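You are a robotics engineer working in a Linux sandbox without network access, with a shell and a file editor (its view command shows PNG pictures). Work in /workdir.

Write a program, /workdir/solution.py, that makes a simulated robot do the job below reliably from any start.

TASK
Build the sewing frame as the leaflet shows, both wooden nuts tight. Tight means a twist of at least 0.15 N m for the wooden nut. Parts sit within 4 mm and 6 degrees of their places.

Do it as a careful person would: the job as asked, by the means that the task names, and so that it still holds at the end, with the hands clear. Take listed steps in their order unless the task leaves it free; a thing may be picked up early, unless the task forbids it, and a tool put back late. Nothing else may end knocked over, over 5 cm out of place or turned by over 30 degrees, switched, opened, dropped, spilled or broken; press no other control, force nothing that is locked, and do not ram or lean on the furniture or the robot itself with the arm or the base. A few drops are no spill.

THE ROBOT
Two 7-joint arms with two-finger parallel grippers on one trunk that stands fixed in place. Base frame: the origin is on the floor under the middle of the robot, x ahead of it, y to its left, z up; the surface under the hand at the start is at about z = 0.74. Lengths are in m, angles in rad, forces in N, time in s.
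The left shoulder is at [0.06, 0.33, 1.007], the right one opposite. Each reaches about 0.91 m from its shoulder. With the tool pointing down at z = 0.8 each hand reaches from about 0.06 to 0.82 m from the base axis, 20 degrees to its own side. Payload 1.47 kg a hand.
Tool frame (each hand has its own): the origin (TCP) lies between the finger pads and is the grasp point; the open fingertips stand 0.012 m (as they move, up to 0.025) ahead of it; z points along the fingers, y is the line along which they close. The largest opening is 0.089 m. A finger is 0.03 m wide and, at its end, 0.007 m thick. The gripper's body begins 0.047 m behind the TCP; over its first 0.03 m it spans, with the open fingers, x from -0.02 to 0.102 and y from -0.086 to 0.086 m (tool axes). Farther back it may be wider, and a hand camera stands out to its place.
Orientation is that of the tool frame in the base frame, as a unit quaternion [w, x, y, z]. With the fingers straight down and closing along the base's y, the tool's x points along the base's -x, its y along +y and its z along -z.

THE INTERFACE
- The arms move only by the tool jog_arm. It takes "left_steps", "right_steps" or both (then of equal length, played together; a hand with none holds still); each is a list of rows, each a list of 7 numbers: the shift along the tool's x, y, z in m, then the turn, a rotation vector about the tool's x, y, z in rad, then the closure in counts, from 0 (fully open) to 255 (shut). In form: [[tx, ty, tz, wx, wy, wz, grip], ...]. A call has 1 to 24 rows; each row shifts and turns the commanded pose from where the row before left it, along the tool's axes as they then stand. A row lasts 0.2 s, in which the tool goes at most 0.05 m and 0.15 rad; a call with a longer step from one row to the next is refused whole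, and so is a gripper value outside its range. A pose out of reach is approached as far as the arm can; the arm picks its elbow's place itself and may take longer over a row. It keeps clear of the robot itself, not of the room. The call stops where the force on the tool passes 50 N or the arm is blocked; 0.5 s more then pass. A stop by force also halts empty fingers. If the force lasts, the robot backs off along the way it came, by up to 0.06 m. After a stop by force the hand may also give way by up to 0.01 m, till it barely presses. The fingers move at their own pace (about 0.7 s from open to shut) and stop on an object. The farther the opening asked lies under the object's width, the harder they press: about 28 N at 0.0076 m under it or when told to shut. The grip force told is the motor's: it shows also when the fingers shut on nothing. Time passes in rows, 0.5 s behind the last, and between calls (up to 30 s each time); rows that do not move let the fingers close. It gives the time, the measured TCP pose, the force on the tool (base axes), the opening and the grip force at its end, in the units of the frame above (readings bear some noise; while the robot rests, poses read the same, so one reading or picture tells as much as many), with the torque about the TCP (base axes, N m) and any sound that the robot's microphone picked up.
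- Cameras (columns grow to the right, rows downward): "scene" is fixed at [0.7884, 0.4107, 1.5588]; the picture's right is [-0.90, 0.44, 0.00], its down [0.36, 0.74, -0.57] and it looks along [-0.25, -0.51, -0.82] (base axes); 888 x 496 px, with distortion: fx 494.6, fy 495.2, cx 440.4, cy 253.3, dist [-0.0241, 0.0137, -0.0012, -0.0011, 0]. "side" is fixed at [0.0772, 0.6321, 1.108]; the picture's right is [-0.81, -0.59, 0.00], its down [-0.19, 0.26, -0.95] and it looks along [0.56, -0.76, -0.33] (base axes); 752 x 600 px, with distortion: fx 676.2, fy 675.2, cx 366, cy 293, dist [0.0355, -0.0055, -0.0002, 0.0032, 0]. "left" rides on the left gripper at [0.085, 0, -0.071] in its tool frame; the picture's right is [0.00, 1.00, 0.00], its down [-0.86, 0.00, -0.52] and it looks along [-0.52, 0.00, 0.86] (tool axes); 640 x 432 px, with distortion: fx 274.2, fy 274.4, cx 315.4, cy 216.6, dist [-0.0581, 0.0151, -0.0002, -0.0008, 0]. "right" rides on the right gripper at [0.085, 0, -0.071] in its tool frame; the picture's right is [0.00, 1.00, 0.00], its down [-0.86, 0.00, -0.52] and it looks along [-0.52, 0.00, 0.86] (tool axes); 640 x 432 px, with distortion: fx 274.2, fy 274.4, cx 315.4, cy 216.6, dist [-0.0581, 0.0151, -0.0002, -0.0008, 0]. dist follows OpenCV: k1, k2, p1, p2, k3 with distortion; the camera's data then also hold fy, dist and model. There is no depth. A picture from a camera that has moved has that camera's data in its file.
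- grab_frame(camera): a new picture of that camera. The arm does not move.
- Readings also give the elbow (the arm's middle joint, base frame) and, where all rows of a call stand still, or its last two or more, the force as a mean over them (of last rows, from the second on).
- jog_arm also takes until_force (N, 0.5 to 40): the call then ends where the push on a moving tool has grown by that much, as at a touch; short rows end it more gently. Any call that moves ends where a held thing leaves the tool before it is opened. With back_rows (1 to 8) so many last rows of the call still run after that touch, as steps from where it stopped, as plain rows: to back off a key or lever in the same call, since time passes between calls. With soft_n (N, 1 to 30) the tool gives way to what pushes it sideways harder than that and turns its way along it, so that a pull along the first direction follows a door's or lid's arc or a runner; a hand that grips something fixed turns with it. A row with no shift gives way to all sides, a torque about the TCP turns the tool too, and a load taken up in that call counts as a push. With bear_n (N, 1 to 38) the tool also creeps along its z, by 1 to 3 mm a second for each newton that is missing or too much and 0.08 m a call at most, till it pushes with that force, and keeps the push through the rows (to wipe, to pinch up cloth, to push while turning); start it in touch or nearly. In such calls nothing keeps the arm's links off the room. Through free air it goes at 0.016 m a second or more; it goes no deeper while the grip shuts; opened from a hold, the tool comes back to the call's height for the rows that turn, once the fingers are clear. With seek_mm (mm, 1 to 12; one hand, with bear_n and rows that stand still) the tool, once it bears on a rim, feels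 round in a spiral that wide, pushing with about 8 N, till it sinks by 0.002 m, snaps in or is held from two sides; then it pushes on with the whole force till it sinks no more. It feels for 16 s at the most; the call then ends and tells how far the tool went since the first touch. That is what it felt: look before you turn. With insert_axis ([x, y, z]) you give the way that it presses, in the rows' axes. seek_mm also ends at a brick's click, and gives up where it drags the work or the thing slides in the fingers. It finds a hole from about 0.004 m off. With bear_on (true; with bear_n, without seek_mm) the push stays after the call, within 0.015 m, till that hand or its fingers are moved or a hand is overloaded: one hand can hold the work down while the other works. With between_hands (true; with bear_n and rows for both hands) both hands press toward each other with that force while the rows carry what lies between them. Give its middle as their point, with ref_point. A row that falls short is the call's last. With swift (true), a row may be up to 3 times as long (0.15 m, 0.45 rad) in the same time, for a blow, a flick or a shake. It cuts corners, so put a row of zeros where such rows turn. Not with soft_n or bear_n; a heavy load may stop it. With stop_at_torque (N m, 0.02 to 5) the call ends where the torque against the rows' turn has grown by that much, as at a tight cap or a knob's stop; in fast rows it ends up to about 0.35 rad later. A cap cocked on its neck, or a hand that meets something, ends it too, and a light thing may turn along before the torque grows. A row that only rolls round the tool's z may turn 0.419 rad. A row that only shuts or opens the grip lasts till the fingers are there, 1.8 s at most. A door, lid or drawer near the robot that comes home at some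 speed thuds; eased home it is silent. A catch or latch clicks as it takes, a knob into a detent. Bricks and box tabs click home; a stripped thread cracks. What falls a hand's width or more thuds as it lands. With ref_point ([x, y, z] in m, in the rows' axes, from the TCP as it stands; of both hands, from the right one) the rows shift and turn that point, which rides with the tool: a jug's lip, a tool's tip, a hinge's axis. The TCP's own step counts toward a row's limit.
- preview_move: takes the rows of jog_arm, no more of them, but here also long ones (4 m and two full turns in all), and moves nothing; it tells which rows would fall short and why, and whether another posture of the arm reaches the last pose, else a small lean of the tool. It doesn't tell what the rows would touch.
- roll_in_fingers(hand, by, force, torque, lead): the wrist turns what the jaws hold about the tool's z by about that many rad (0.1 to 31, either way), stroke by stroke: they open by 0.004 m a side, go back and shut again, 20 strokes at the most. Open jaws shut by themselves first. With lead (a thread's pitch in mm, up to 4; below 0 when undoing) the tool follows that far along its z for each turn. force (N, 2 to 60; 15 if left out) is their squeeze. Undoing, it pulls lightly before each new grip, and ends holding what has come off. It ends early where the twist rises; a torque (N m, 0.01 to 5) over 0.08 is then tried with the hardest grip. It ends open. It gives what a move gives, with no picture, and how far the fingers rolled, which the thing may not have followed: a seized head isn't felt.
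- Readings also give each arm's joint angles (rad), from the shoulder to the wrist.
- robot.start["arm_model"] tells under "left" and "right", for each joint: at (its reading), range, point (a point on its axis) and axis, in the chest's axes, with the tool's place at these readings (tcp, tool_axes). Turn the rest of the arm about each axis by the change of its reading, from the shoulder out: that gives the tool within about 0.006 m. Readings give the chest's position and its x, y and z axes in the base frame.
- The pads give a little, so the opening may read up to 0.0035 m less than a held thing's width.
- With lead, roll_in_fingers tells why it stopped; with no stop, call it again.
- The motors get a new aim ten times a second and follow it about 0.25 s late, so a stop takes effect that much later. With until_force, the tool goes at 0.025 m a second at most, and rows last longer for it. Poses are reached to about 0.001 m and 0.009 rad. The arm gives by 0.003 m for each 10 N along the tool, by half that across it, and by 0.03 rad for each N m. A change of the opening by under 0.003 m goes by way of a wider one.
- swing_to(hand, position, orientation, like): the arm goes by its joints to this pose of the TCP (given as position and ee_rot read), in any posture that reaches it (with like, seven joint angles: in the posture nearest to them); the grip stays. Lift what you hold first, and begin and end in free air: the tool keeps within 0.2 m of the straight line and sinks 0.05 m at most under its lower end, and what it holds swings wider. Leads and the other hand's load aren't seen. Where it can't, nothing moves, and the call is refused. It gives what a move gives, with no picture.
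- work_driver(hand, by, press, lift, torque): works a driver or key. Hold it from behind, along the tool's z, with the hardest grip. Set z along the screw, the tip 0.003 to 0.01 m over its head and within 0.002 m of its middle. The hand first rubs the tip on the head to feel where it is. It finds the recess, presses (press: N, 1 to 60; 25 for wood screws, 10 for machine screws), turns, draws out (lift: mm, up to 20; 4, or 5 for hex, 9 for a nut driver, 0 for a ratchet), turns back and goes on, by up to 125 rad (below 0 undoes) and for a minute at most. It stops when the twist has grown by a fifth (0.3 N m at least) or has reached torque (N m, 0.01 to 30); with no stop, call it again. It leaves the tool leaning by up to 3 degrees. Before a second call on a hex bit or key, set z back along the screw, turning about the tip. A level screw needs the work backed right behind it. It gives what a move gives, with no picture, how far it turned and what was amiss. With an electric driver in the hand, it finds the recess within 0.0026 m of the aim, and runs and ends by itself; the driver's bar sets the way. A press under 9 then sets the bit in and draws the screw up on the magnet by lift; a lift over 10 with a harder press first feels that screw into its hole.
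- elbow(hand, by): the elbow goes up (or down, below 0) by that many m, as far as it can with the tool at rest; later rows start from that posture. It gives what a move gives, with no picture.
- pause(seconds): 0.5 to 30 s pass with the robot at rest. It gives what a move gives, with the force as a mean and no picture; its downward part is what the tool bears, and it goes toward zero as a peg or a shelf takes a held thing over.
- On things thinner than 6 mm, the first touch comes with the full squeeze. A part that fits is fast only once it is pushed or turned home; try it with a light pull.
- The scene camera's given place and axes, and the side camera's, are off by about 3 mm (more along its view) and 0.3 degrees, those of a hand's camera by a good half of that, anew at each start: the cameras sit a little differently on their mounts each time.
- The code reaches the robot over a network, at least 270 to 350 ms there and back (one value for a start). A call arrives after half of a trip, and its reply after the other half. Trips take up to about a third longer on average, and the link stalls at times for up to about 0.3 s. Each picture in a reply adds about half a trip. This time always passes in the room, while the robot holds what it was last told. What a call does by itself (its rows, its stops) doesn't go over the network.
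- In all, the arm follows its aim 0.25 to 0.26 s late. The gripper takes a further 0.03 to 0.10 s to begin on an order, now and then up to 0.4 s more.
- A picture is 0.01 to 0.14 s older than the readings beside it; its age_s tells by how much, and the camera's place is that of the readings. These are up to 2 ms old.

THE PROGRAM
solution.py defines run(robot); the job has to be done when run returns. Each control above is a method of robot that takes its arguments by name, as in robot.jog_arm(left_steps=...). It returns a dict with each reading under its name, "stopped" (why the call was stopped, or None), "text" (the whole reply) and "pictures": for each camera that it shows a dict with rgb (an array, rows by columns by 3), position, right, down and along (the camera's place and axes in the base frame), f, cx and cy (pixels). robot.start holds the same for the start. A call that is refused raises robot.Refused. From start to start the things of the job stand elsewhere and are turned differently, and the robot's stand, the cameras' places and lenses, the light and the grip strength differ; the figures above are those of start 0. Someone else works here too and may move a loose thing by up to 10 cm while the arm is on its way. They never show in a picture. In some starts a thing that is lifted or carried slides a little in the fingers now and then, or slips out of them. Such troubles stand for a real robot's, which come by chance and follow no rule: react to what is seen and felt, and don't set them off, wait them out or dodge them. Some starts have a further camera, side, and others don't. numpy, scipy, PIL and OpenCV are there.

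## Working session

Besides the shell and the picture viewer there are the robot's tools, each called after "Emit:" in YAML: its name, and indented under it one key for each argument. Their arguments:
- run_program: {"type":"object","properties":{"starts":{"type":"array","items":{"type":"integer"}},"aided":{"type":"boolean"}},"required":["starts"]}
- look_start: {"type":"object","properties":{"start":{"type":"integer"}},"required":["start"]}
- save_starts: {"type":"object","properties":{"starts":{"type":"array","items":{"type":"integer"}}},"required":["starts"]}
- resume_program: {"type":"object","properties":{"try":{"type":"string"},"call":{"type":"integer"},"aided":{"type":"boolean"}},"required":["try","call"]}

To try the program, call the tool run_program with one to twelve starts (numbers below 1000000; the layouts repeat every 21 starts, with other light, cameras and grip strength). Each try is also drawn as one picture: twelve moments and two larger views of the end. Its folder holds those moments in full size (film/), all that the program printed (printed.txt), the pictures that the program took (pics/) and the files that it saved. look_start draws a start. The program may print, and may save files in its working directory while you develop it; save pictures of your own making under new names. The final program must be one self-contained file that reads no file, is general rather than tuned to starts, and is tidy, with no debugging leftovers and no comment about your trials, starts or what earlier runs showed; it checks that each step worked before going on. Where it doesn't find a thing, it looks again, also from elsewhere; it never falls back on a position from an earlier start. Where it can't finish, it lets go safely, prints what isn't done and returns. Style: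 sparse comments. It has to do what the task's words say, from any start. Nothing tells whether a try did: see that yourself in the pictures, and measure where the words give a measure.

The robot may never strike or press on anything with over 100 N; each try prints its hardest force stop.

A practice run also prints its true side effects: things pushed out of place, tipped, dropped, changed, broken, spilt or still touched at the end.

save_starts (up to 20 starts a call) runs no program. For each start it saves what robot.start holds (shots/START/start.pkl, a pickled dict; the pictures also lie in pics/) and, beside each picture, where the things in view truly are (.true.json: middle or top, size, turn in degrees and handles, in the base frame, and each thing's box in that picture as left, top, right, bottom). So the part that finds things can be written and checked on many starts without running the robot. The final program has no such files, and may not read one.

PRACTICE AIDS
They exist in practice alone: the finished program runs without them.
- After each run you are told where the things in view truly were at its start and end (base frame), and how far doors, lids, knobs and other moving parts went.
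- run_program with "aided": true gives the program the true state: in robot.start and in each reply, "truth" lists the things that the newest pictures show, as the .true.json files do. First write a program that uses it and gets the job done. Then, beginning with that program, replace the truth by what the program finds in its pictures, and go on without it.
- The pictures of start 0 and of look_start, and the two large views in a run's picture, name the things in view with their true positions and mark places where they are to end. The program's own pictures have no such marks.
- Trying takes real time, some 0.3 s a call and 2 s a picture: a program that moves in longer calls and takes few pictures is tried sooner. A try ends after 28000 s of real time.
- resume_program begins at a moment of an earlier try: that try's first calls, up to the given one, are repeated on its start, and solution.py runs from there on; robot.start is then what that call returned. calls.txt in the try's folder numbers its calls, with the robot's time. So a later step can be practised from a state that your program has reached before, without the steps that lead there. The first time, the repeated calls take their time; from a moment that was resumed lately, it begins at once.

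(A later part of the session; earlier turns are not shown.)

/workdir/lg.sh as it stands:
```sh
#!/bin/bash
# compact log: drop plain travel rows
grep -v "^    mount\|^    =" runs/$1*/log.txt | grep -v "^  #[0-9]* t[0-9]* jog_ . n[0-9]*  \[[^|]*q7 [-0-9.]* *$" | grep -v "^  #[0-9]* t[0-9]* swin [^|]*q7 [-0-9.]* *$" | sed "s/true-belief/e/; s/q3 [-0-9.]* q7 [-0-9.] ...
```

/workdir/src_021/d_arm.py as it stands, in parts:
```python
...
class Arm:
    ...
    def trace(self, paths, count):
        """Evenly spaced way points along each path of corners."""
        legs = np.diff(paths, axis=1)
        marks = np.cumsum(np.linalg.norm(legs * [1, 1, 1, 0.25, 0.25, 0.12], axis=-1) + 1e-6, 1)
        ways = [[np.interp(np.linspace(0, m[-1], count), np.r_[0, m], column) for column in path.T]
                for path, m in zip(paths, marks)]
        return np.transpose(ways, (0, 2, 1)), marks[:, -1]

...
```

```bash
cd /workdir && sed -n 293,385p /tmp/l.txt | cut -c1-175 | grep -v " pic[0-9]* " ; echo; grep -n "^  #\(28[3-9]\|29[0-5]\|34[3-9]\|35[0-3]\) " runs/022_start12/log.txt | cut -c1-230
```

```text
> resurvey  
  #364 t974 elbo l n0 {'by': 0.2} [794.6 179.8 1012.2] F[0.5, 0.7, 0.2] w14.2  
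  #369 t986 elbo r n0 {'by': 0.2} [468.7 -311.0 1010.1] F[0.2, 0.1, 0.6] w57.7  
  #372 t990 elbo r n0 {'by': 0.2} [641.7 -134.0 1032.4] F[-0.2, 0.1, 0.1] w57.2  
  #374 t993 elbo r n0 {'by': 0.2} [672.3 -101.7 1036.1] F[-0.3, 0.7, 0.4] w57.2  
< resurvey  
> study nut[686.6 18.6 919.5] 
  #391 t1033 elbo l n0 {'by': 0.2} [685.8 50.2 1014.5] F[0.3, 0.1, -0.6] w14.2  
  #393 t1036 elbo l n0 {'by': 0.2} [688.2 54.9 1014.2] F[0.2, 0.8, -0.3] w14.2  
    fit 0.65 l0.42 v3 moved [-0.0 0.0 0.0] [0. 0. 0.] nut e [-0.2 0.0 -2.5] yaw -0.2 tilt 0/0.0
    fit 0.94 l0.82 v3 moved [0.1 -0.2 -2.1] [ 0.5  0.2 -0. ] nut e [-0.3 0.3 -0.4] yaw -0.2 tilt 0/0.5
< study nut e [-0.3 0.3 -0.4] yaw -0.2 tilt 0/0.5 0.82
  #399 t1052 elbo r n0 {'by': 0.2} [684.5 17.6 992.3] F[0.5, 0.0, -0.5] w53.1  
    fit 0.97 l0.97 v1 moved [-0.8 0.3 0.0] [-0.  -0.   0.7] nut e [0.5 -0.0 -0.4] yaw -0.9 tilt 0/0.5
  #403 t1059 r n12  5} [684.1 20.5 941.9] F[0.0, -0.2, 0.5] w53.1  
> screw nut[686.5 19.0 917.4] right cost 12.4 lean 20 w 39+14
  #408 t1072 r n24 {'stop_at_torque': 0.196} [683.7 17.4 942.6] F[1.1, 1.0, 0.3] w38.0  
  #409 t1077 r n24 {'stop_at_torque': 0.196} [683.7 17.7 943.1] F[1.1, 1.3, -1.2] w38.0  
  #410 t1083 r n24 {'stop_at_torque': 0.196} [681.2 16.9 943.4] F[0.9, 3.6, 1.0] w38.0  
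  #414 t1096 r n24 {'stop_at_torque': 0.196} [682.3 13.9 941.8] F[-0.8, 4.8, 1.6] w39.2  
  #415 t1101 r n24 {'stop_at_torque': 0.196} [679.8 16.4 942.4] F[0.1, 6.9, 3.4] w39.2  
  #416 t1107 r n24 {'stop_at_torque': 0.196} [678.5 16.5 941.7] F[1.8, 7.8, 5.1] w38.4  
  #420 t1121 r n24 {'stop_at_torque': 0.196} [680.8 13.5 939.5] F[0.2, 4.7, 2.1] w39.9  
  #421 t1126 r n24 {'stop_at_torque': 0.196} [679.3 17.4 940.1] F[0.0, 6.7, 2.5] w39.9  
  #422 t1132 r n24 {'stop_at_torque': 0.196} [678.9 20.8 940.1] F[-0.4, 7.1, 3.2] w39.4  
  #426 t1144 r n24 {'stop_at_torque': 0.196} [672.7 14.2 936.7] F[3.0, 4.6, 5.3] w39.7  
  #427 t1145 r n24 {'stop_at_torque': 0.196} [672.7 14.2 936.7] F[3.2, 5.8, 4.3] w39.7  
  #428 jog_arm REFUSED row 1 steps farther than a row can; nothing moved
< TROUBLE screw jog_arm was refused (row 1 steps farther than a row can; nothing moved) nut e [-12.5 -5.0 -1.4] yaw -5.9 tilt 5/0.5
  #432 t1156 elbo r n0 {'by': 0.2} [414.1 -206.1 1067.8] F[0.1, -0.1, 0.5] w53.5  
  #434 t1160 elbo r n0 {'by': 0.2} [329.6 -320.2 1111.0] F[0.9, 0.6, 0.6] w53.5  
> resurvey  
< resurvey  
> study nut[685.7 17.4 917.4] 
  #457 t1214 elbo l n0 {'by': 0.2} [607.3 -8.8 973.3] F[0.1, 0.5, 0.3] w14.2  
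    fit 0.81 l0.66 v3 moved [0.0 0.0 0.0] [ 0. -0. -0.] nut e [-0.0 -0.4 -1.4] yaw -0.0 tilt 0/0.5
    fit 0.86 l0.84 v3 moved [0.3 0.1 -1.0] [ 0. -1. -0.] nut e [-0.3 -0.5 -0.4] yaw -0.0 tilt 0/1.1
< study nut e [-0.3 -0.5 -0.4] yaw -0.0 tilt 0/1.1 0.84
  #472 t1249 elbo r n0 {'by': 0.2} [684.0 14.7 989.8] F[0.5, 0.1, -0.2] w53.5  
    fit 0.96 l0.96 v1 moved [0.3 0.1 0.0] [ 0.  -0.  -0.1] nut e [-0.6 -0.5 -0.4] yaw 0.1 tilt 0/1.1
  #476 t1257 r n12  5} [684.8 15.9 941.1] F[-0.3, -0.3, 0.1] w53.5  
> screw nut[685.6 17.5 916.4] right cost 12.6 lean 20 w 39+14
  #481 t1269 r n24 {'stop_at_torque': 0.196} [683.8 15.7 941.5] F[-0.2, 1.0, 1.3] w39.4  
  #482 t1275 r n24 {'stop_at_torque': 0.196} [683.5 15.2 941.5] F[-1.1, 0.9, 0.9] w39.4  
  #483 t1281 r n24 {'stop_at_torque': 0.196} [684.0 16.2 941.3] F[0.5, 1.8, -0.3] w39.4  
  #487 t1293 r n24 {'stop_at_torque': 0.196} [682.9 14.3 941.2] F[0.3, -0.7, -0.6] w39.3  
  #488 t1299 r n24 {'stop_at_torque': 0.196} [681.2 14.7 941.3] F[0.3, -0.9, 0.1] w39.3  
  #489 t1305 r n24 {'stop_at_torque': 0.196} [679.7 17.2 941.0] F[0.4, -1.3, 0.6] w39.3  
  #493 t1317 r n24 {'stop_at_torque': 0.196} [683.3 15.2 940.9] F[0.2, -0.3, 0.3] w39.6  
  #494 t1323 r n24 {'stop_at_torque': 0.196} [681.4 16.8 940.3] F[0.2, -0.5, 0.6] w39.6  
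  #495 t1329 r n24 {'stop_at_torque': 0.196} [679.2 18.4 940.6] F[1.2, -3.1, -0.9] w39.6  
  #499 t1341 r n24 {'stop_at_torque': 0.196} [682.8 18.6 940.4] F[0.0, -0.8, 0.3] w38.1  
  #500 t1347 r n24 {'stop_at_torque': 0.196} [683.5 19.1 940.4] F[-0.3, -2.7, -0.4] w38.1  
  #501 t1353 r n24 {'stop_at_torque': 0.196} [683.8 18.6 940.0] F[-0.1, -0.4, -0.2] w38.1  
  #505 t1365 r n24 {'stop_at_torque': 0.196} [679.7 19.4 939.4] F[0.7, -1.2, -0.2] w40.2  
  #506 t1371 r n24 {'stop_at_torque': 0.196} [680.0 20.7 939.6] F[-0.5, -4.0, -1.0] w40.2  
  #507 t1376 r n24 {'stop_at_torque': 0.196} [682.0 22.6 940.0] F[0.4, -5.5, -0.7] w40.2  
  #511 t1388 r n24 {'stop_at_torque': 0.196} [677.6 14.9 941.7] F[2.1, -2.4, 3.0] w37.9  
  #512 t1394 r n24 {'stop_at_torque': 0.196} [678.7 17.4 941.0] F[0.1, -4.0, 2.8] w37.9  
  #513 t1400 r n24 {'stop_at_torque': 0.196} [679.4 20.8 940.7] F[0.1, -1.8, 4.5] w37.9  
  #517 t1413 r n24 {'stop_at_torque': 0.196} [676.2 13.6 938.1] F[0.5, -1.6, 4.2] w39.9  
  #518 t1419 r n24 {'stop_at_torque': 0.196} [677.1 20.2 937.6] F[1.1, -2.6, 0.6] w38.1  
  #519 t1423 r n24 {'stop_at_torque': 0.196} [677.6 21.6 937.6] F[-0.3, -0.5, 0.9] w38.1   9 : the torque grew by the amount asked; the commanded pose is now the measured one
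    fit 0.50 l0.72 v1 moved [-2.1 3.4 0.0] [0.  0.  0.1] crossbar e [-0.8 0.1 0.0] yaw -0.2 tilt 0/0.0
    fit 0.90 l0.95 v1 moved [0.3 1.0 -3.5] [0.  0.  6.5] nut e [0.3 0.2 -0.5] yaw 0.4 tilt 0/0.0
    fit 0.82 l0.71 v1 moved [0.4 0.5 -4.2] [ 0.   0.  -6.4] nut e [0.2 0.7 0.2] yaw -1.8 tilt 0/0.0
    fit 0.35 l0.26 v1 moved [0.5 -0.0 -4.9] [0.  0.  4.3] nut e [0.0 1.2 0.9] yaw 17.5 tilt 0/0.0
< screw nut e [0.3 0.2 -0.5] yaw 0.4 tilt 0/0.0 
    fit 0.98 l0.98 v1 moved [0.2 0.0 -0.5] [0. 0. 0.] nut e [0.0 0.2 -0.0] yaw 0.4 tilt 0/0.0
    fit 0.98 l0.98 v1 moved [0.2 0.0 -6.3] [0. 0. 0.] nut e [0.0 0.2 -0.1] yaw 0.4 tilt 0/0.0
< inspect nut e [0.3 0.2 -0.5] yaw 0.4 tilt 0/0.0 True

487:  #283 t745 jog_ l n1  [681.5 18.9 945.4] F[0.7, 0.4, -0.3] M[0.02, -0.01, 0.02] w39.6 q3 0.14 q7 0.5 
488:  #284 t746 jog_ l n1  [682.7 19.5 945.5] F[-0.6, -0.8, -0.1] M[0.01, 0.03, 0.02] w52.9 q3 0.14 q7 0.4 
489:  #285 t749 jog_ l n7  [682.3 16.7 945.3] F[-0.4, 0.0, -0.5] M[-0.03, -0.01, -0.02] w52.9 q3 -0.04 q7 1.2 
490:  #286 t750 jog_ l n1  [682.4 15.9 944.5] F[0.1, -0.3, 0.8] M[0.04, 0.01, -0.04] w39.9 q3 -0.04 q7 1.2 
491:  #287 t756 jog_ l n24 {'stop_at_torque': 0.196} [684.0 21.3 944.9] F[0.9, 0.8, 0.2] M[0.09, -0.16, 0.04] w39.9 q3 0.32 q7 -0.4 
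492:  #288 t757 jog_ l n1  [683.6 21.2 944.9] F[-0.5, 0.6, 0.4] M[0.0, 0.01, 0.01] w52.8 q3 0.32 q7 -0.4 
493:  #289 t761 jog_ l n13  [682.5 15.7 945.3] F[0.4, 0.6, -0.2] M[-0.01, -0.03, 0.01] w52.8 q3 -0.05 q7 1.2 
494:  #290 t762 jog_ l n1  [682.1 15.2 945.1] F[0.9, 0.0, -1.3] M[0.0, -0.01, 0.0] w37.9 q3 -0.05 q7 1.2 
495:  #291 t768 jog_ l n24 {'stop_at_torque': 0.196} [683.2 20.1 944.9] F[0.3, 1.3, 1.0] M[0.1, -0.16, 0.03] w37.9 q3 0.30 q7 -0.4 
496:  #292 t770 jog_ l n1  [681.9 19.7 944.6] F[-0.5, 0.0, -0.3] M[-0.01, -0.01, -0.01] w53.4 q3 0.30 q7 -0.4 
497:  #293 t773 jog_ l n13  [681.0 13.0 945.6] F[0.0, -0.2, -0.2] M[0.01, 0.01, 0.0] w53.4 q3 -0.07 q7 1.2 
498:  #294 t775 jog_ l n1  [681.1 13.3 945.7] F[1.1, 0.1, -0.1] M[-0.02, 0.04, -0.01] w39.9 q3 -0.07 q7 1.2 
499:  #295 t781 jog_ l n24 {'stop_at_torque': 0.196} [682.9 18.7 946.1] F[0.5, 3.3, 1.7] M[0.15, -0.13, 0.04] w39.9 q3 0.29 q7 -0.4 
547:  #343 t923 jog_ l n1  [680.6 19.8 943.4] F[0.0, -0.2, 0.6] M[0.0, -0.03, 0.03] w53.7 q3 0.25 q7 -0.4 
548:  #344 t926 jog_ l n13  [681.7 8.9 943.3] F[-1.1, 0.5, 0.3] M[0.0, -0.01, 0.01] w53.7 q3 -0.12 q7 1.2 
549:  #345 t928 jog_ l n1  [681.9 9.1 943.3] F[-0.6, 2.3, 0.0] M[0.07, 0.03, -0.02] w40.1 q3 -0.12 q7 1.2 
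550:  #346 t934 jog_ l n24 {'stop_at_torque': 0.196} [681.8 21.4 945.2] F[0.1, 5.1, 0.5] M[0.09, -0.02, 0.06] w40.1 q3 0.24 q7 -0.4 
551:  #347 t936 jog_ l n1  [681.6 21.5 945.3] F[-0.1, -0.4, -0.4] M[0.0, -0.01, 0.01] w52.6 q3 0.24 q7 -0.4 
552:  #348 t939 jog_ l n13  [682.4 7.2 944.1] F[0.2, 0.6, -0.2] M[0.0, -0.07, -0.01] w52.6 q3 -0.12 q7 1.2 
553:  #349 t941 jog_ l n1  [681.7 6.5 949.9] F[-2.9, 1.9, 7.5] M[0.09, 0.06, 0.04] w0.0 q3 -0.12 q7 1.2 
556:  #350 t942 jog_ l n1  [681.6 5.9 951.0] F[-0.9, -0.9, 2.4] M[0.0, 0.03, 0.05] w13.5 q3 -0.12 q7 1.2 
557:  #351 t944 jog_ l n5  [681.7 7.6 994.8] F[0.3, 1.0, -0.5] M[-0.02, 0.0, 0.0] w14.2 q3 -0.12 q7 1.2 
559:  #352 t949 jog_ l n17  [330.1 317.8 1110.6] F[-0.6, 0.0, -0.8] M[0.03, 0.02, 0.0] w14.2 q3 -0.26 q7 0.3 
560:  #353 t951 swin l n0  [330.3 319.7 1109.9] F[0.0, 0.6, -0.2] M[0.01, -0.03, 0.03] w14.2 q3 0.00 q7 0.0 
```

```bash
cd /workdir && grep -h "^  #\(51[7-9]\|52[01]\|42[5-7]\) " runs/022_start12/log.txt | cut -c1-250; sed -n '426,428p' runs/022_start12/calls.txt | cut -c1-300; echo; ./lg.sh 022_start3 190 | grep -v " pic[0-9]* \| elbo " > /tmp/l.txt; grep -n "TROUBLE\|False\|> screw" /tmp/l.txt | cut -c1-150; grep -h "torque grew" runs/022_start3/log.txt | cut -c1-200
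```

```text
  #425 t1138 jog_ r n1  [682.3 16.0 936.5] F[1.1, -0.5, 0.3] M[-0.01, -0.01, 0.0] w39.7 q3 -0.19 q7 1.3 
  #426 t1144 jog_ r n24 {'stop_at_torque': 0.196} [672.7 14.2 936.7] F[3.0, 4.6, 5.3] M[0.13, -0.25, 0.06] w39.7 q3 -0.29 q7 1.7 
  #427 t1145 jog_ r n24 {'stop_at_torque': 0.196} [672.7 14.2 936.7] F[3.2, 5.8, 4.3] M[0.14, -0.26, 0.0] w39.7 q3 -0.29 q7 1.7 
  #517 t1413 jog_ r n24 {'stop_at_torque': 0.196} [676.2 13.6 938.1] F[0.5, -1.6, 4.2] M[0.03, 0.04, 0.02] w39.9 q3 0.35 q7 -1.1 
  #518 t1419 jog_ r n24 {'stop_at_torque': 0.196} [677.1 20.2 937.6] F[1.1, -2.6, 0.6] M[0.0, 0.09, 0.08] w38.1 q3 0.20 q7 -0.5 
  #519 t1423 jog_ r n24 {'stop_at_torque': 0.196} [677.6 21.6 937.6] F[-0.3, -0.5, 0.9] M[0.03, -0.02, -0.06] w38.1 q3 0.13 q7 -0.3 stopped in row 9 (right hand): the torque grew by the amount asked; the commanded pose is now the measured one
  #520 t1424 jog_ r n1  [677.8 21.2 937.4] F[-0.2, -1.1, 0.6] M[0.01, 0.01, 0.0] w51.7 q3 0.14 q7 -0.3 
  #521 t1427 jog_ r n7  [676.1 15.6 937.7] F[0.0, -0.9, 0.2] M[0.03, 0.0, -0.03] w51.7 q3 0.37 q7 -1.1 
426 1144.0 s jog_arm
427 1145.1 s jog_arm
428 1147.7 s jog_arm

33:< inspect key e [0.3 0.6 0.0] yaw -0.1 tilt 0/0.0 False
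146:> screw nut[694.3 -245.5 922.3] right cost 1.9 lean 0 w 39+14
158:< inspect nut e [-0.6 -2.0 0.1] yaw 0.2 tilt 0/0.0 False
167:> screw nut[693.4 -243.7 913.9] right cost 4.4 lean 0 w 39+14
190:> screw nut[692.1 -14.3 922.8] right cost 10.6 lean 20 w 39+14
252:< TROUBLE put the peg slipped out peg e [16.5 -35.2 -64.7] yaw 0.4 tilt 0/0.5
276:< insert peg e [0.1 1.1 -1.4] yaw -0.2 tilt 1/0.4 False
302:< TROUBLE take the fingers missed the peg peg e [0.5 0.6 -1.0] yaw 0.1 tilt 90/90.1
314:< TROUBLE hand_over no free path peg e [0.2 1.4 0.3] yaw -0.3 tilt 61/60.3
  #413 t1096 jog_ r n24 {'stop_at_torque': 0.196} [694.7 -16.2 934.3] F[0.4, 0.9, 1.3] M[0.05, 0.03, -0.03] w39.9 q3 0.12 q7 -0.0 stopped in row 9 (right hand): the torque grew by the amount asked; th
```

```bash
cd /workdir && python - <<'E'
import pickle
ev=pickle.load(open('runs/022_start3/trace.pkl','rb'))
for t in ev[-1]['truth']:
    if 'nut' in t['name'] or 'upright'==t['name']: print(t)
E
grep -h " roll " runs/022_start9/log.txt runs/022_start18/log.txt | cut -c1-420 | sed 's/q3.*q7//' ; sed -n '26,40p;150,160p' /tmp/l.txt; grep -h -A3 -B3 "torque grew" runs/022_start3/log.txt | cut -c1-160
```

```text
{'name': 'upright', 'centre': [0.693, -0.015, 0.836], 'size': [0.03, 0.03, 0.176], 'yaw': 89.0, 'tilt': 0, 'foot_top_z': [0.748, 0.924]}
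{'name': 'upright', 'centre': [0.693, -0.245, 0.836], 'size': [0.03, 0.03, 0.176], 'yaw': 177.0, 'tilt': 0, 'foot_top_z': [0.748, 0.924]}
{'name': 'wooden nut', 'centre': [0.693, -0.245, 0.913], 'size': [0.04, 0.038, 0.014], 'yaw': 101.0, 'tilt': 0, 'foot_top_z': [0.906, 0.92]}
{'name': 'wooden nut', 'centre': [0.693, -0.015, 0.914], 'size': [0.04, 0.038, 0.014], 'yaw': 15.0, 'tilt': 0, 'foot_top_z': [0.907, 0.921]}
  #208 t439 roll r n0 {'by': 12.566370614359172, 'torque': 0.28, 'lead': 2.0} [486.4 -139.8 937.2] F[-0.4, 0.0, 0.2] M[-0.01, -0.01, -0.02] w57.4  1.9 fingers rolled: 12.566 | strokes: 5
  #210 t491 roll r n0 {'by': 12.566370614359172, 'torque': 0.28, 'lead': 2.0} [486.5 -140.1 933.8] F[-0.5, 0.3, 0.8] M[-0.06, 0.0, 0.02] w57.4  1.9 fingers rolled: 12.566 | strokes: 5
  #212 t544 roll r n0 {'by': 12.566370614359172, 'torque': 0.28, 'lead': 2.0} [486.5 -140.6 931.0] F[0.2, 0.1, -0.1] M[0.03, 0.01, 0.02] w57.4  1.9 fingers rolled: 12.566 | strokes: 5
  #214 t557 roll r n0 {'by': 12.566370614359172, 'torque': 0.28, 'lead': 2.0} [487.6 -138.8 933.3] F[-0.2, -0.1, -1.5] M[0.0, 0.0, -0.01] w57.4  2.2 fingers rolled: 0.192 | strokes: 2 | stopped: the twist at the wrist rose to the torque asked for
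  #235 t645 roll l n0 {'by': 12.566370614359172, 'torque': 0.28, 'lead': 2.0} [501.3 89.1 938.9] F[-0.3, 0.4, -0.6] M[-0.01, 0.01, 0.02] w58.7  0.3 fingers rolled: 12.566 | strokes: 6
  #237 t698 roll l n0 {'by': 12.566370614359172, 'torque': 0.28, 'lead': 2.0} [502.3 88.8 936.1] F[0.3, 0.9, -0.7] M[-0.02, 0.03, 0.02] w58.7  0.3 fingers rolled: 12.566 | strokes: 6
  #239 t752 roll l n0 {'by': 12.566370614359172, 'torque': 0.28, 'lead': 2.0} [502.0 89.2 933.8] F[0.4, -0.1, 0.2] M[0.01, 0.02, 0.01] w59.9  0.3 fingers rolled: 12.566 | strokes: 6
  #241 t765 roll l n0 {'by': 12.566370614359172, 'torque': 0.28, 'lead': 2.0} [501.2 89.6 933.5] F[0.5, 1.0, 0.2] M[-0.01, 0.0, 0.0] w59.9  0.0 fingers rolled: 0.192 | strokes: 2 | stopped: the twist at the wrist rose to the torque asked for
  #190 t452 roll r n0 {'by': 12.566370614359172, 'torque': 0.28, 'lead': 2.0} [599.2 -196.4 939.9] F[0.4, 0.0, -0.5] M[0.02, -0.03, 0.02] w59.5  0.2 fingers rolled: 12.566 | strokes: 6
  #192 t504 roll r n0 {'by': 12.566370614359172, 'torque': 0.28, 'lead': 2.0} [598.2 -197.3 936.1] F[-0.2, 0.4, -0.2] M[0.01, 0.03, -0.01] w58.3  0.2 fingers rolled: 12.566 | strokes: 6
  #194 t557 roll r n0 {'by': 12.566370614359172, 'torque': 0.28, 'lead': 2.0} [600.0 -196.7 931.2] F[-0.2, -0.5, -0.4] M[-0.01, 0.0, -0.02] w58.3  0.2 fingers rolled: 12.566 | strokes: 6
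  #196 t571 roll r n0 {'by': 12.566370614359172, 'torque': 0.28, 'lead': 2.0} [599.2 -197.2 934.2] F[0.0, 0.8, -0.3] M[-0.03, 0.03, 0.01] w56.8  -0.2 fingers rolled: 0.541 | strokes: 2 | stopped: the twist at the wrist rose to the torque asked for
  #215 t650 roll l n0 {'by': 12.566370614359172, 'torque': 0.28, 'lead': 2.0} [644.3 28.7 940.1] F[0.8, -0.4, -1.0] M[0.02, 0.02, 0.0] w58.5  -2.5 fingers rolled: 12.566 | strokes: 5
  #217 t701 roll l n0 {'by': 12.566370614359172, 'torque': 0.28, 'lead': 2.0} [644.0 29.1 936.0] F[-0.1, -0.4, -0.1] M[0.0, -0.01, 0.01] w58.5  -2.6 fingers rolled: 12.566 | strokes: 5
  #219 t752 roll l n0 {'by': 12.566370614359172, 'torque': 0.28, 'lead': 2.0} [644.1 28.1 932.4] F[-0.5, -0.8, -0.7] M[0.02, 0.01, -0.04] w58.5  -2.5 fingers rolled: 12.566 | strokes: 5
  #221 t774 roll l n0 {'by': 12.566370614359172, 'torque': 0.28, 'lead': 2.0} [644.4 28.6 933.0] F[-0.1, -0.5, 0.5] M[-0.03, -0.03, 0.01] w58.5  0.2 fingers rolled: 0.035 | strokes: 2 | stopped: the twist at the wrist rose to the torque asked for
  #62 t131 r n7  5} [701.8 -128.5 819.0] F[0.2, 0.9, -0.3] w26.1  
  #63 t133 r n18  5} [700.6 -129.4 814.5] F[-0.6, -1.6, 0.8] w26.1   7 : touch
  #64 t135 r n8 {'bear_n': 8, 'soft_n': 1, 'insert_axis': [-0.17142298794093572, 1.53177302625091e-08, 0.985197522939132]} [701.6 -129.5 800.9] F[-3.6, -0.7, 6.5] w26.1  
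< insert key e [-0.1 1.8 0.1] yaw -0.1 tilt 0/0.2 True
< put key e [-0.1 1.8 0.1] yaw -0.1 tilt 0/0.2 
    fit 0.83 l0.77 v1 moved [0.0 0.7 0.0] [0. 0. 0.] key e [0.3 -0.1 -0.0] yaw -0.1 tilt 0/0.0
    fit 0.88 l0.86 v1 moved [0.0 0.7 -5.1] [0. 0. 0.] key e [0.3 -0.1 -0.9] yaw -0.1 tilt 0/0.0
< inspect key e [0.3 0.6 0.0] yaw -0.1 tilt 0/0.0 False
> resurvey  
< resurvey  
> study key[704.9 -129.0 773.0] 
    fit 0.63 l0.69 v3 moved [-0.0 0.0 0.0] [0. 0. 0.] key e [-0.4 -1.0 0.0] yaw -1.4 tilt 0/0.0
    fit 0.61 l0.70 v3 moved [-0.1 -0.1 0.7] [ 1.9 -0.9 -0. ] key e [-0.4 -0.9 -0.7] yaw -1.3 tilt 0/2.1
< study key e [-0.4 -1.0 0.0] yaw -1.4 tilt 0/0.0 0.69
> take key[575.7 -338.7 777.0] right cost 3.0 lean 0 w 5+14
  #235 t617 roll r n0 {'by': 12.566370614359172, 'torque': 0.28, 'lead': 2.0} [693.2 -245.3 933.3] F[-0.5, 0.7, -0.1] w57.3  fingers rolled: 0.367 | strokes: 2 | stopped: the twist at the wr
    fit 0.90 l0.79 v1 moved [-2.3 2.6 0.0] [0.  0.  0.5] crossbar e [0.0 -2.0 0.0] yaw -0.3 tilt 0/0.0
    fit 0.99 l0.89 v1 moved [1.0 -0.0 -4.1] [ 0.   0.  12.5] nut e [-0.6 -2.0 0.1] yaw 0.2 tilt 0/0.0
    fit 0.99 l0.89 v1 moved [1.0 -0.0 -4.1] [ 0.   0.  -2.2] nut e [-0.6 -2.0 0.1] yaw -0.2 tilt 0/0.0
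    fit 0.99 l0.89 v1 moved [0.9 -0.1 -4.0] [  0.    0.  -16.5] nut e [-0.6 -1.9 -0.0] yaw -0.8 tilt 0/0.0
< screw nut e [-0.6 -2.0 0.1] yaw 0.2 tilt 0/0.0 
    fit 0.98 l0.85 v1 moved [-0.0 0.0 -0.0] [0. 0. 0.] nut e [-0.6 -2.0 0.1] yaw 0.2 tilt 0/0.0
    fit 0.98 l0.98 v1 moved [-0.0 0.0 -6.0] [0. 0. 0.] nut e [-0.6 -2.0 0.0] yaw 0.2 tilt 0/0.0
< inspect nut e [-0.6 -2.0 0.1] yaw 0.2 tilt 0/0.0 False
> resurvey  
< resurvey  
  #410 t1088 jog_ r n1  [692.0 -15.5 933.1] F[0.1, 0.1, 0.2] M[0.02, -0.02, 0.01] w53.3 q3 -0.31 q7 1.4 
  #411 t1092 jog_ r n13  [695.3 -15.6 933.9] F[0.3, -0.1, 0.3] M[-0.04, 0.02, 0.0] w53.3 q3 0.18 q7 -0.2 
  #412 t1093 jog_ r n1  [695.0 -15.9 934.0] F[-0.7, 1.2, 0.6] M[0.04, 0.02, -0.02] w39.9 q3 0.19 q7 -0.2 
  #413 t1096 jog_ r n24 {'stop_at_torque': 0.196} [694.7 -16.2 934.3] F[0.4, 0.9, 1.3] M[0.05, 0.03, -0.03] w39.9 q3 0.12 q7 -0.0 stopped in row 9 (right hand):
  #414 t1098 jog_ r n1  [694.7 -16.2 934.2] F[-0.6, -0.4, -0.3] M[0.01, -0.03, 0.04] w53.7 q3 0.12 q7 -0.0 
  #415 t1100 jog_ r n7  [692.3 -18.1 933.6] F[-0.4, -0.4, -0.9] M[-0.01, 0.03, -0.02] w53.7 q3 -0.18 q7 0.9 
  #416 pic63 right
```

```bash
cd /workdir && cat runs/01[89]*/log.txt runs/02*/log.txt | grep -o "fingers rolled: [0-9.]* | strokes: [0-9]* | stopped.*" | cut -c1-75 | sort -k3 -n | awk '{printf "%s ",$3} END{print ""}'; awk '/> screw nut\[692.1/,/< screw/' runs/022_start3/log.txt | grep "stop_at_torque" | awk '{print $5, $8,$9,$10,$11,$12,$13,$14,$15,$16,$17}' | cat -n | tail -32
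```

```text
0.0 0.0 0.0 0.0 0.035 0.035 0.035 0.192 0.192 0.192 0.192 0.192 0.192 0.209 0.209 0.209 0.367 0.367 0.367 0.384 0.384 0.384 0.541 3.456 11.31 11.327 11.362 11.362 11.711 11.711 11.711 11.729 11.781 11.781 11.868 11.868 11.886 11.938 11.938 11.938 12.06 12.06 12.095 12.147 12.182 12.217 12.392 12.531 
     1	n24 [690.4 -12.5 947.9] F[0.7, 0.4, -0.6] M[0.03, -0.04, -0.02] w39.4
     2	n24 [690.1 -13.3 947.6] F[0.4, 0.8, 1.8] M[0.01, -0.01, 0.05] w40.2
     3	n24 [689.7 -14.0 947.4] F[0.7, 0.7, -0.4] M[0.17, -0.13, 0.0] w37.9
     4	n24 [689.8 -13.3 947.6] F[0.7, 2.0, -0.3] M[0.11, -0.17, 0.03] w39.8
     5	n24 [689.1 -13.6 947.8] F[0.8, 0.7, 1.3] M[0.09, -0.18, 0.01] w37.9
     6	n24 [688.6 -13.4 947.6] F[1.2, -0.3, 1.7] M[0.03, -0.06, 0.04] w40.0
     7	n24 [688.7 -13.9 947.2] F[0.5, 1.2, 0.8] M[0.12, -0.06, -0.01] w37.9
     8	n24 [688.3 -13.8 947.6] F[0.3, 1.2, -0.3] M[0.06, -0.04, 0.04] w39.9
     9	n24 [690.6 -13.6 943.4] F[0.1, 0.6, 0.3] M[0.15, -0.11, 0.03] w38.1
    10	n24 [690.1 -13.2 943.6] F[2.2, 1.9, -0.5] M[0.14, -0.14, 0.02] w40.0
    11	n24 [690.1 -14.1 943.7] F[-0.1, 0.7, 0.2] M[0.05, 0.03, -0.04] w38.0
    12	n24 [690.4 -14.7 943.4] F[0.4, 1.0, -0.4] M[0.06, -0.01, -0.01] w39.9
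    13	n24 [689.6 -14.6 944.1] F[0.7, 1.0, 2.0] M[0.05, -0.18, 0.02] w37.9
    14	n24 [689.1 -13.9 943.6] F[1.8, 2.6, 1.7] M[0.15, -0.09, -0.03] w40.1
    15	n24 [689.3 -14.0 943.8] F[-0.2, 1.5, 1.2] M[0.13, -0.04, 0.05] w38.3
    16	n24 [689.1 -14.5 944.1] F[0.6, 2.8, 0.3] M[0.15, -0.15, 0.02] w39.8
    17	n24 [689.7 -15.5 939.8] F[-0.4, 2.7, 0.1] M[0.29, -0.01, 0.06] w38.2
    18	n24 [689.8 -16.4 939.4] F[0.0, 3.8, 0.1] M[0.28, -0.03, 0.03] w38.2
    19	n24 [689.9 -15.7 940.0] F[0.0, 1.8, 0.4] M[0.25, -0.14, 0.04] w38.2
    20	n24 [688.6 -17.4 940.3] F[0.5, 1.1, 3.3] M[0.07, 0.02, 0.01] w40.2
    21	n24 [689.8 -16.8 940.5] F[-0.2, 3.4, -0.1] M[0.26, -0.04, 0.04] w40.2
    22	n24 [688.8 -15.8 940.8] F[0.3, 3.8, 3.2] M[0.16, -0.04, 0.04] w40.2
    23	n24 [693.2 -18.1 940.0] F[0.2, 2.8, 1.9] M[0.05, -0.02, 0.05] w38.1
    24	n24 [691.6 -18.1 939.8] F[0.0, 2.2, 3.2] M[0.12, 0.06, 0.04] w38.1
    25	n24 [689.7 -17.3 939.7] F[0.6, 2.1, 3.7] M[0.02, -0.02, 0.04] w38.1
    26	n24 [694.0 -16.3 936.8] F[0.4, 1.5, 2.4] M[0.02, -0.01, 0.02] w40.0
    27	n24 [691.4 -16.4 936.5] F[0.8, 0.8, 4.9] M[0.04, 0.02, 0.03] w40.0
    28	n24 [690.6 -15.1 936.3] F[1.0, 0.6, 4.4] M[0.03, 0.03, 0.05] w40.0
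    29	n24 [692.0 -15.2 934.4] F[-1.6, 0.2, 1.8] M[0.3, 0.17, 0.07] w37.8
    30	n24 [692.2 -15.3 934.3] F[0.5, 0.8, 2.8] M[0.04, 0.02, 0.04] w37.8
    31	n24 [692.1 -15.2 934.3] F[0.7, 2.2, 1.8] M[0.08, -0.05, 0.04] w37.8
    32	n24 [694.7 -16.2 934.3] F[0.4, 0.9, 1.3] M[0.05, 0.03, -0.03] w39.9
```

```bash
cd /workdir && sed -n '246,254p;292,322p' /tmp/l.txt | cut -c1-180; grep -B8 "TROUBLE hand_over" runs/022_start3/log.txt | cut -c1-150; echo ==== 11;  ./lg.sh 022_start11 230 | grep -v " pic[0-9]* " > /tmp/l11.txt; grep -B4 -m1 "cut short" /tmp/l11.txt; grep -n "TROUBLE\|False" /tmp/l11.txt | cut -c1-120
```

```text
> take peg[554.7 -255.7 763.0] right cost 1.7 lean 10 w 16+14
    fit 0.90 l0.88 v1 moved [0.0 -0.2 0.0] [0. 0. 0.] peg e [-0.7 0.9 0.0] yaw 0.0 tilt 0/0.0
  #438 t1147 r n12  5} [553.3 -258.8 796.6] F[-0.2, -0.1, 0.0] w30.8  
< take peg e [0.3 0.3 0.3] yaw 0.1 tilt 0/0.1 
> put peg[553.7 -256.3 812.7] right cost 1.7 lean 10 w 16+14
  #441 t1154 r n15  [675.7 -98.0 1001.1] F[-0.8, 0.7, -1.6] w0.0  heard: thud |  15 : the held thing left the tool; the commanded pose is now the measured one
< TROUBLE put the peg slipped out peg e [16.5 -35.2 -64.7] yaw 0.4 tilt 0/0.5
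> let_go peg[675.5 -94.8 967.7] 
< let_go peg e [16.5 -35.2 -64.7] yaw 0.4 tilt 0/0.5 
    fit 0.68 l0.72 v2 moved [0.0 0.0 1.0] [0. 0. 0.] peg e [-0.3 -1.3 -1.0] yaw -0.1 tilt 0/0.0
    fit 0.46 l0.61 v2 moved [-0.2 -0.0 -2.4] [0. 0. 0.] peg e [-0.1 -1.3 -3.6] yaw -0.1 tilt 0/0.0
< inspect peg e [-0.3 -1.3 0.0] yaw -0.1 tilt 0/0.0 True
> study peg[609.0 -75.4 749.4] 
    fit 0.62 l0.67 v3 moved [0.0 -0.0 0.0] [0. 0. 0.] peg e [-0.6 -0.5 -1.0] yaw 0.2 tilt 90/90.1
    fit 0.54 l0.67 v3 moved [0.0 -0.0 -0.0] [0.  0.1 0. ] peg e [-0.6 -0.5 -1.0] yaw -0.3 tilt 90/90.0
< study peg e [-0.6 -0.5 -1.0] yaw 0.2 tilt 90/90.1 0.67
> take peg[609.6 -75.5 749.0] left cost 2.9 lean 70 w 8+14
    fit 0.74 l0.81 v1 moved [-1.1 -0.1 0.0] [ 0.  -0.   0.1] peg e [0.5 -0.4 -1.0] yaw 0.1 tilt 90/90.1
  #546 t1356 l n13  5} [613.5 -75.5 769.1] F[-0.2, 0.1, 0.6] w21.6  
< TROUBLE take the fingers missed the peg peg e [0.5 0.6 -1.0] yaw 0.1 tilt 90/90.1
> resurvey  
< resurvey  
> study peg[608.9 -75.3 749.0] 
    fit 0.52 l0.64 v3 moved [0.0 0.0 0.0] [-0.  0. -0.] peg e [-0.4 0.5 -0.9] yaw -0.3 tilt 90/90.2
    fit 0.50 l0.64 v3 moved [-0.0 -0.0 0.0] [0. 0. 0.] peg e [-0.4 0.6 -0.9] yaw -0.4 tilt 90/90.2
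< study peg e [-0.4 0.5 -0.9] yaw -0.3 tilt 90/90.2 0.60
> take peg[608.4 -75.5 748.9] right cost 4.4 lean 80 w 16+14
    fit 0.70 l0.77 v1 moved [1.4 1.0 0.0] [ 0.  -0.   0.1] peg e [-1.8 -0.5 -0.9] yaw -0.4 tilt 90/90.2
  #601 t1462 r n13  5} [612.0 -74.1 768.3] F[0.7, -0.1, 0.1] w29.7  
< take peg e [-1.7 0.3 -0.8] yaw -0.3 tilt 90/90.2 
> hand_over peg[610.7 -75.3 798.8] left cost 6.9 lean 30 w 16+14
< TROUBLE hand_over no free path peg e [0.2 1.4 0.3] yaw -0.3 tilt 61/60.3
> let_go peg[576.8 -10.4 851.7] 
> set_down peg[576.1 -10.6 892.1] 
    held peg e [-1.4 -1.1 -0.6] yaw -0.3 tilt 90/90.1
    fit 0.60 l0.43 v2 moved [-1.0 -0.5 0.6] [0.5 0.  0. ] peg e [-0.4 -0.6 -1.2] yaw -0.4 tilt 90/90.6
    fit 0.48 l0.43 v2 moved [-0.9 -0.5 0.6] [0.9 0.  0. ] peg e [-0.4 -0.6 -1.2] yaw 0.4 tilt 90/91.0
    fit 0.54 l0.42 v2 moved [-0.9 -0.6 0.2] [-0.8  0.  -0. ] peg e [-0.5 -0.5 -0.8] yaw 0.1 tilt 90/89.3
    fit 0.51 l0.32 v2 moved [-0.0 -0.0 0.0] [0. 0. 0.] peg e [-0.0 -8.2 3.1] yaw -0.0 tilt 90/117.7
  #618 t1498 r n24  3} [570.2 105.9 768.4] F[0.6, 0.1, 0.2] w15.6   14 : touch
  #600 t1459 jog_ r n1  [612.8 -75.4 803.4] F[-0.1, 0.9, -0.2] M[-0.03, 0.01, -0.01] w29.7 q3 0.01 q7 -2.5 
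  #601 t1462 jog_ r n13 {'until_force': 5} [612.0 -74.1 768.3] F[0.7, -0.1, 0.1] M[-0.01, -0.02, 0.0] w29.7 q3 0.01 q7 -2.5 
  #602 t1464 jog_ r n1  [612.2 -74.0 768.6] F[-0.3, -0.7, 0.2] M[0.0, 0.01, 0.01] w15.6 q3 0.01 q7 -2.5 
  #603 t1466 jog_ r n5  [613.0 -75.5 818.5] F[-0.7, -0.2, -0.4] M[0.01, 0.0, 0.01] w15.6 q3 0.03 q7 -2.5 
< take peg true-belief [-1.7 0.3 -0.8] yaw -0.3 tilt 90/90.2 
> hand_over peg[610.7 -75.3 798.8] left cost 6.9 lean 30 w 16+14
  #604 t1468 jog_ r n9  [588.5 -41.2 849.8] F[0.5, 0.2, 0.3] M[-0.01, 0.01, -0.01] w15.6 q3 0.02 q7 -1.9 
  #605 t1470 jog_ r n5  [574.8 -22.6 867.2] F[0.4, -0.6, 0.1] M[0.0, 0.01, 0.03] w15.6 q3 0.05 q7 -1.6 
< TROUBLE hand_over no free path peg true-belief [0.2 1.4 0.3] yaw -0.3 tilt 61/60.3
==== 11
    fit 0.44 l0.66 v2 moved [-0.0 -0.0 -4.7] [0. 0. 0.] upright e [-0.0 0.4 -1.3] yaw 0.9 tilt 0/0.0
< inspect upright e [-0.1 0.4 0.0] yaw 0.9 tilt 0/0.0 True
> take crossbar[293.8 -9.7 748.0] left cost 1.4 lean -10 w 30+14
  #167 t354 r n12  [280.3 -260.0 1133.0] F[1.0, 0.7, 0.4] w18.9  the right upper arm leant on something, up to 28 N |  12 : the arm was blocked (upper arm on something outside); the commanded pose is now the measured one
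< TROUBLE take a move was cut short crossbar e [-0.8 0.7 0.0] yaw -0.4 tilt 0/0.0
119:< TROUBLE take a move was cut short crossbar e [-0.8 0.7 0.0] yaw -0.4 tilt 0/0.0
162:< insert nut e [0.6 0.2 0.5] yaw -0.0 tilt 1/0.3 False
182:< insert nut e [2.3 0.6 -0.1] yaw 0.4 tilt 1/0.3 False
201:< insert nut e [2.1 1.3 0.0] yaw 0.1 tilt 1/0.5 False
220:< insert nut e [1.7 1.1 0.3] yaw -0.0 tilt 2/0.2 False
239:< insert nut e [1.9 0.5 0.2] yaw -1.1 tilt 0/0.1 False
244:< TROUBLE put the nut won't go in nut e [1.5 1.2 -0.4] yaw -1.1 tilt 0/0.6
249:< TROUBLE set_down no free path nut e [0.9 0.7 -1.0] yaw -1.1 tilt 0/0.6
251:< TROUBLE set_down no free path nut e [0.9 0.7 -1.0] yaw -1.1 tilt 0/0.6
253:< TROUBLE set_down no free path nut e [0.9 0.7 -1.0] yaw -1.1 tilt 0/0.6
255:< TROUBLE set_down no free path nut e [0.9 0.7 -1.0] yaw -1.1 tilt 0/0.6
257:< TROUBLE set_down no free path nut e [0.9 0.7 -1.0] yaw -1.1 tilt 0/0.6
259:< TROUBLE set_down no free path nut e [0.9 0.7 -1.0] yaw -1.1 tilt 0/0.6
300:< insert nut e [0.5 -1.0 -0.9] yaw 1.0 tilt 1/0.1 False
321:< insert nut e [-0.4 1.9 0.2] yaw 1.0 tilt 1/0.4 False
```

```bash
cd /workdir && grep -B9 -A12 "upper arm leant" runs/022_start11/log.txt | cut -c1-170 | grep "#"; echo; sed -n '142,186p;240,262p' /tmp/l11.txt | sed "s/{'bear_n.*}/press/" | cut -c1-150
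```

```text
  #163 t344 jog_ l n5  [409.9 -137.6 966.1] F[0.2, -0.7, 0.0] M[-0.02, -0.01, 0.01] w25.3 q3 0.22 q7 0.0 
  #164 pic32 left
  #165 pic33 right
  #166 t349 jog_ r n15  [153.0 -44.4 1187.0] F[-0.2, -1.3, 0.0] M[-0.01, 0.02, 0.01] w18.9 q3 0.01 q7 2.1 
  #167 t354 jog_ r n12  [280.3 -260.0 1133.0] F[1.0, 0.7, 0.4] M[0.01, -0.01, 0.02] w18.9 q3 -0.78 q7 1.4 the right upper arm leant on something, up to 28 N | stopped in 
  #168 t356 jog_ l n5  [411.8 -137.0 1017.3] F[-1.2, -0.1, 0.2] M[0.02, 0.01, 0.02] w44.5 q3 0.23 q7 0.0 
  #169 t357 swin l n0  [409.9 -137.9 1017.3] F[0.6, -0.5, -0.5] M[-0.02, 0.0, 0.02] w44.5 q3 -0.03 q7 -0.0 
  #170 t361 jog_ l n17  [329.6 322.3 1109.8] F[-0.2, 0.4, 0.4] M[-0.02, 0.0, -0.02] w44.5 q3 -0.31 q7 0.3 
  #171 t363 swin l n0  [329.8 319.4 1109.5] F[0.3, 0.2, 0.4] M[0.04, 0.02, -0.02] w44.5 q3 0.01 q7 0.0 
  #172 t365 swin r n0  [280.7 -259.7 1132.5] F[0.4, 0.2, 0.1] M[0.0, -0.04, 0.02] w18.9 q3 -0.00 q7 0.7 
  #173 t368 jog_ r n8  [328.7 -319.5 1109.3] F[0.5, 0.1, 0.5] M[-0.01, -0.03, 0.0] w18.9 q3 -0.11 q7 0.1 

< put crossbar e [-0.8 0.3 -0.0] yaw 0.3 tilt 0/0.2 
    fit 0.80 l0.73 v1 moved [1.1 0.1 0.2] [0. 0. 0.] crossbar e [-1.2 -0.0 -0.2] yaw -0.0 tilt 0/0.0
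    fit 0.82 l0.74 v1 moved [1.2 0.1 -5.6] [0. 0. 0.] crossbar e [-1.3 -0.0 -0.4] yaw -0.0 tilt 0/0.0
< inspect crossbar e [-0.1 0.1 0.0] yaw -0.0 tilt 0/0.0 True
> take nut[320.6 204.3 747.0] right cost 2.1 lean 0 w 39+14
    fit 0.98 l0.99 v1 moved [-0.5 0.9 0.0] [0.  0.  0.7] nut e [0.9 -0.2 0.0] yaw 0.2 tilt 0/0.0
  #236 t491 r n12  5} [319.9 205.5 767.0] F[-0.2, 0.4, 0.1] w52.3  
< take nut e [0.9 0.0 0.2] yaw 0.3 tilt 0/0.0 
> put nut[321.1 204.0 796.8] right cost 2.1 lean 0 w 39+14
    held nut e [-1.0 -0.2 0.7] yaw -0.0 tilt 0/0.2
    fit 0.87 l0.86 v1 moved [0.3 -0.4 0.0] [ 0.   0.  -0.2] crossbar e [-0.4 0.5 0.0] yaw 0.1 tilt 0/0.0
    fit 0.57 l0.12 v1 moved [-0.0 -0.6 0.0] [0. 0. 0.] nut e [-0.9 0.4 0.7] yaw -0.0 tilt 0/0.2
    fit 1.00 l0.00 v1 moved [0.0 0.0 0.0] [0. 0. 0.] 
  #244 t508 r n7  5} [387.0 89.8 953.5] F[0.5, 0.1, -1.1] w39.5  
  #246 t511 r n13  5} [387.6 92.1 950.6] F[0.1, 1.3, 0.5] w39.5   6 : touch
  #247 t513 r n8 press [388.7 92.7 950.5] F[-0.7, -1.3, 7.0] w39.5  
  #250 t517 r n11  5} [388.0 90.9 950.6] F[0.4, -0.2, 0.9] w39.5   5 : touch
  #251 t519 r n8 press [388.0 90.7 950.4] F[-0.2, -0.4, 8.2] w39.5  
  #254 t523 r n11  5} [387.0 90.3 950.4] F[0.3, 0.7, 0.5] w39.5   4 : touch
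  #255 t526 r n8 press [387.1 90.5 950.3] F[0.7, -0.5, 5.4] w39.5  
< insert nut e [0.6 0.2 0.5] yaw -0.0 tilt 1/0.3 False
    held nut e [-0.6 -0.7 0.4] yaw -0.0 tilt 1/0.3
  #259 t534 elbo l n0 {'by': 0.2} [227.3 61.4 1033.0] F[-0.6, -1.0, -0.7] w44.5  
    fit 0.92 l0.66 v2 moved [-0.4 -0.8 1.0] [-0.   0.6 -0. ] nut e [-0.2 0.1 -0.6] yaw -0.0 tilt 1/0.9
    fit 0.92 l0.66 v2 moved [-0.4 -0.8 1.0] [-0.   0.8 -0. ] nut e [-0.2 0.1 -0.6] yaw -0.0 tilt 1/1.0
    fit 0.92 l0.67 v2 moved [-0.4 -0.8 1.0] [-0.   0.9 -0. ] nut e [-0.2 0.1 -0.6] yaw -0.0 tilt 1/1.1
    held nut e [0.1 0.1 -0.2] yaw 0.0 tilt 1/0.8
    fit 0.87 l0.86 v1 moved [-0.2 1.0 0.0] [ 0.  0. -0.] crossbar e [-0.3 0.5 0.0] yaw 0.2 tilt 0/0.0
    fit 0.94 l0.90 v1 moved [0.8 -0.2 0.4] [0. 0. 0.] crossbar e [-1.0 0.6 -0.4] yaw 0.2 tilt 0/0.0
    fit 0.92 l0.66 v2 moved [-0.8 0.0 -0.6] [ 0.1  1.2 -0. ] nut e [0.9 0.1 -0.6] yaw 0.0 tilt 1/2.0
    fit 0.92 l0.66 v2 moved [-0.9 0.0 -0.7] [ 0.1  1.5 -0. ] nut e [1.0 0.1 -0.5] yaw 0.0 tilt 1/2.3
    fit 0.93 l0.66 v2 moved [-0.9 0.0 -0.7] [ 0.1  1.7 -0. ] nut e [1.0 0.1 -0.5] yaw 0.0 tilt 1/2.5
    fit 1.00 l0.00 v2 moved [0.0 0.0 0.0] [0. 0. 0.] 
  #266 t542 r n7  5} [387.9 92.4 952.8] F[-0.8, 0.0, 0.1] w39.5  
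  #267 t545 r n13  5} [389.1 92.9 950.4] F[-0.3, -0.3, 0.5] w39.5   7 : touch
  #268 t547 r n8 press [389.6 93.4 950.6] F[-1.4, -0.7, 6.9] w39.5  
  #271 t551 r n11  5} [387.4 92.4 950.6] F[-0.3, 0.3, 0.5] w39.5   4 : touch
  #272 t553 r n8 press [387.4 92.7 950.6] F[-0.2, -1.0, 6.8] w39.5  
  #275 t557 r n11  5} [387.2 94.2 950.7] F[-0.3, 0.2, 0.2] w39.5   3 : touch
  #276 t560 r n8 press [387.2 94.6 950.5] F[-0.3, -0.4, 8.4] w39.5  
< insert nut e [2.3 0.6 -0.1] yaw 0.4 tilt 1/0.3 False
    held nut e [0.8 -0.1 -0.1] yaw 0.4 tilt 1/0.3
    fit 0.92 l0.65 v2 moved [0.6 -0.1 0.6] [-0.   0.1  0. ] nut e [0.2 -0.0 -0.7] yaw 0.4 tilt 1/0.2
    fit 0.93 l0.66 v2 moved [0.6 -0.1 0.6] [-0.   0.1  0. ] nut e [0.1 -0.0 -0.7] yaw 0.4 tilt 1/0.2
    fit 0.92 l0.65 v2 moved [0.6 -0.1 0.5] [-0.   0.1  0. ] nut e [0.2 -0.0 -0.6] yaw 0.4 tilt 1/0.2
    held nut e [0.8 -0.0 0.3] yaw -1.1 tilt 0/0.2
    fit 0.93 l0.64 v2 moved [0.7 -0.2 0.9] [-0.1  0.3 -0. ] nut e [0.1 0.1 -0.7] yaw -1.1 tilt 0/0.4
    fit 0.93 l0.65 v2 moved [0.7 -0.2 1.0] [-0.1  0.3 -0. ] nut e [0.0 0.1 -0.7] yaw -1.1 tilt 0/0.5
    fit 0.93 l0.65 v2 moved [0.7 -0.2 0.9] [-0.1  0.4 -0. ] nut e [0.1 0.1 -0.6] yaw -1.1 tilt 0/0.5
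< TROUBLE put the nut won't go in nut e [1.5 1.2 -0.4] yaw -1.1 tilt 0/0.6
  #338 t648 elbo l n0 {'by': 0.2} [265.7 275.2 1251.1] F[-0.3, 1.1, 1.2] w44.5  
  #340 t653 elbo l n0 {'by': 0.2} [330.4 320.0 1108.9] F[-0.6, -0.5, -0.6] w44.5  
> let_go nut[390.5 89.8 962.4] 
> set_down nut[390.1 90.3 1002.0] 
< TROUBLE set_down no free path nut e [0.9 0.7 -1.0] yaw -1.1 tilt 0/0.6
> set_down nut[390.1 90.3 1002.0] 
< TROUBLE set_down no free path nut e [0.9 0.7 -1.0] yaw -1.1 tilt 0/0.6
> set_down nut[390.1 90.3 1002.0] 
< TROUBLE set_down no free path nut e [0.9 0.7 -1.0] yaw -1.1 tilt 0/0.6
> set_down nut[390.1 90.3 1002.0] 
< TROUBLE set_down no free path nut e [0.9 0.7 -1.0] yaw -1.1 tilt 0/0.6
> set_down nut[390.1 90.3 1002.0] 
< TROUBLE set_down no free path nut e [0.9 0.7 -1.0] yaw -1.1 tilt 0/0.6
> set_down nut[390.1 90.3 1002.0] 
< TROUBLE set_down no free path nut e [0.9 0.7 -1.0] yaw -1.1 tilt 0/0.6
  #342 t662 r n24  4} [389.4 92.2 949.7] F[-0.5, -0.1, 0.5] w39.5   16 : touch
  #343 t663 r n1  [389.4 92.2 949.7] F[0.0, 0.2, 0.6] w53.3  heard: thud
< let_go nut e [102.4 3.9 -172.6] yaw -9.1 tilt 90/0.6 
```

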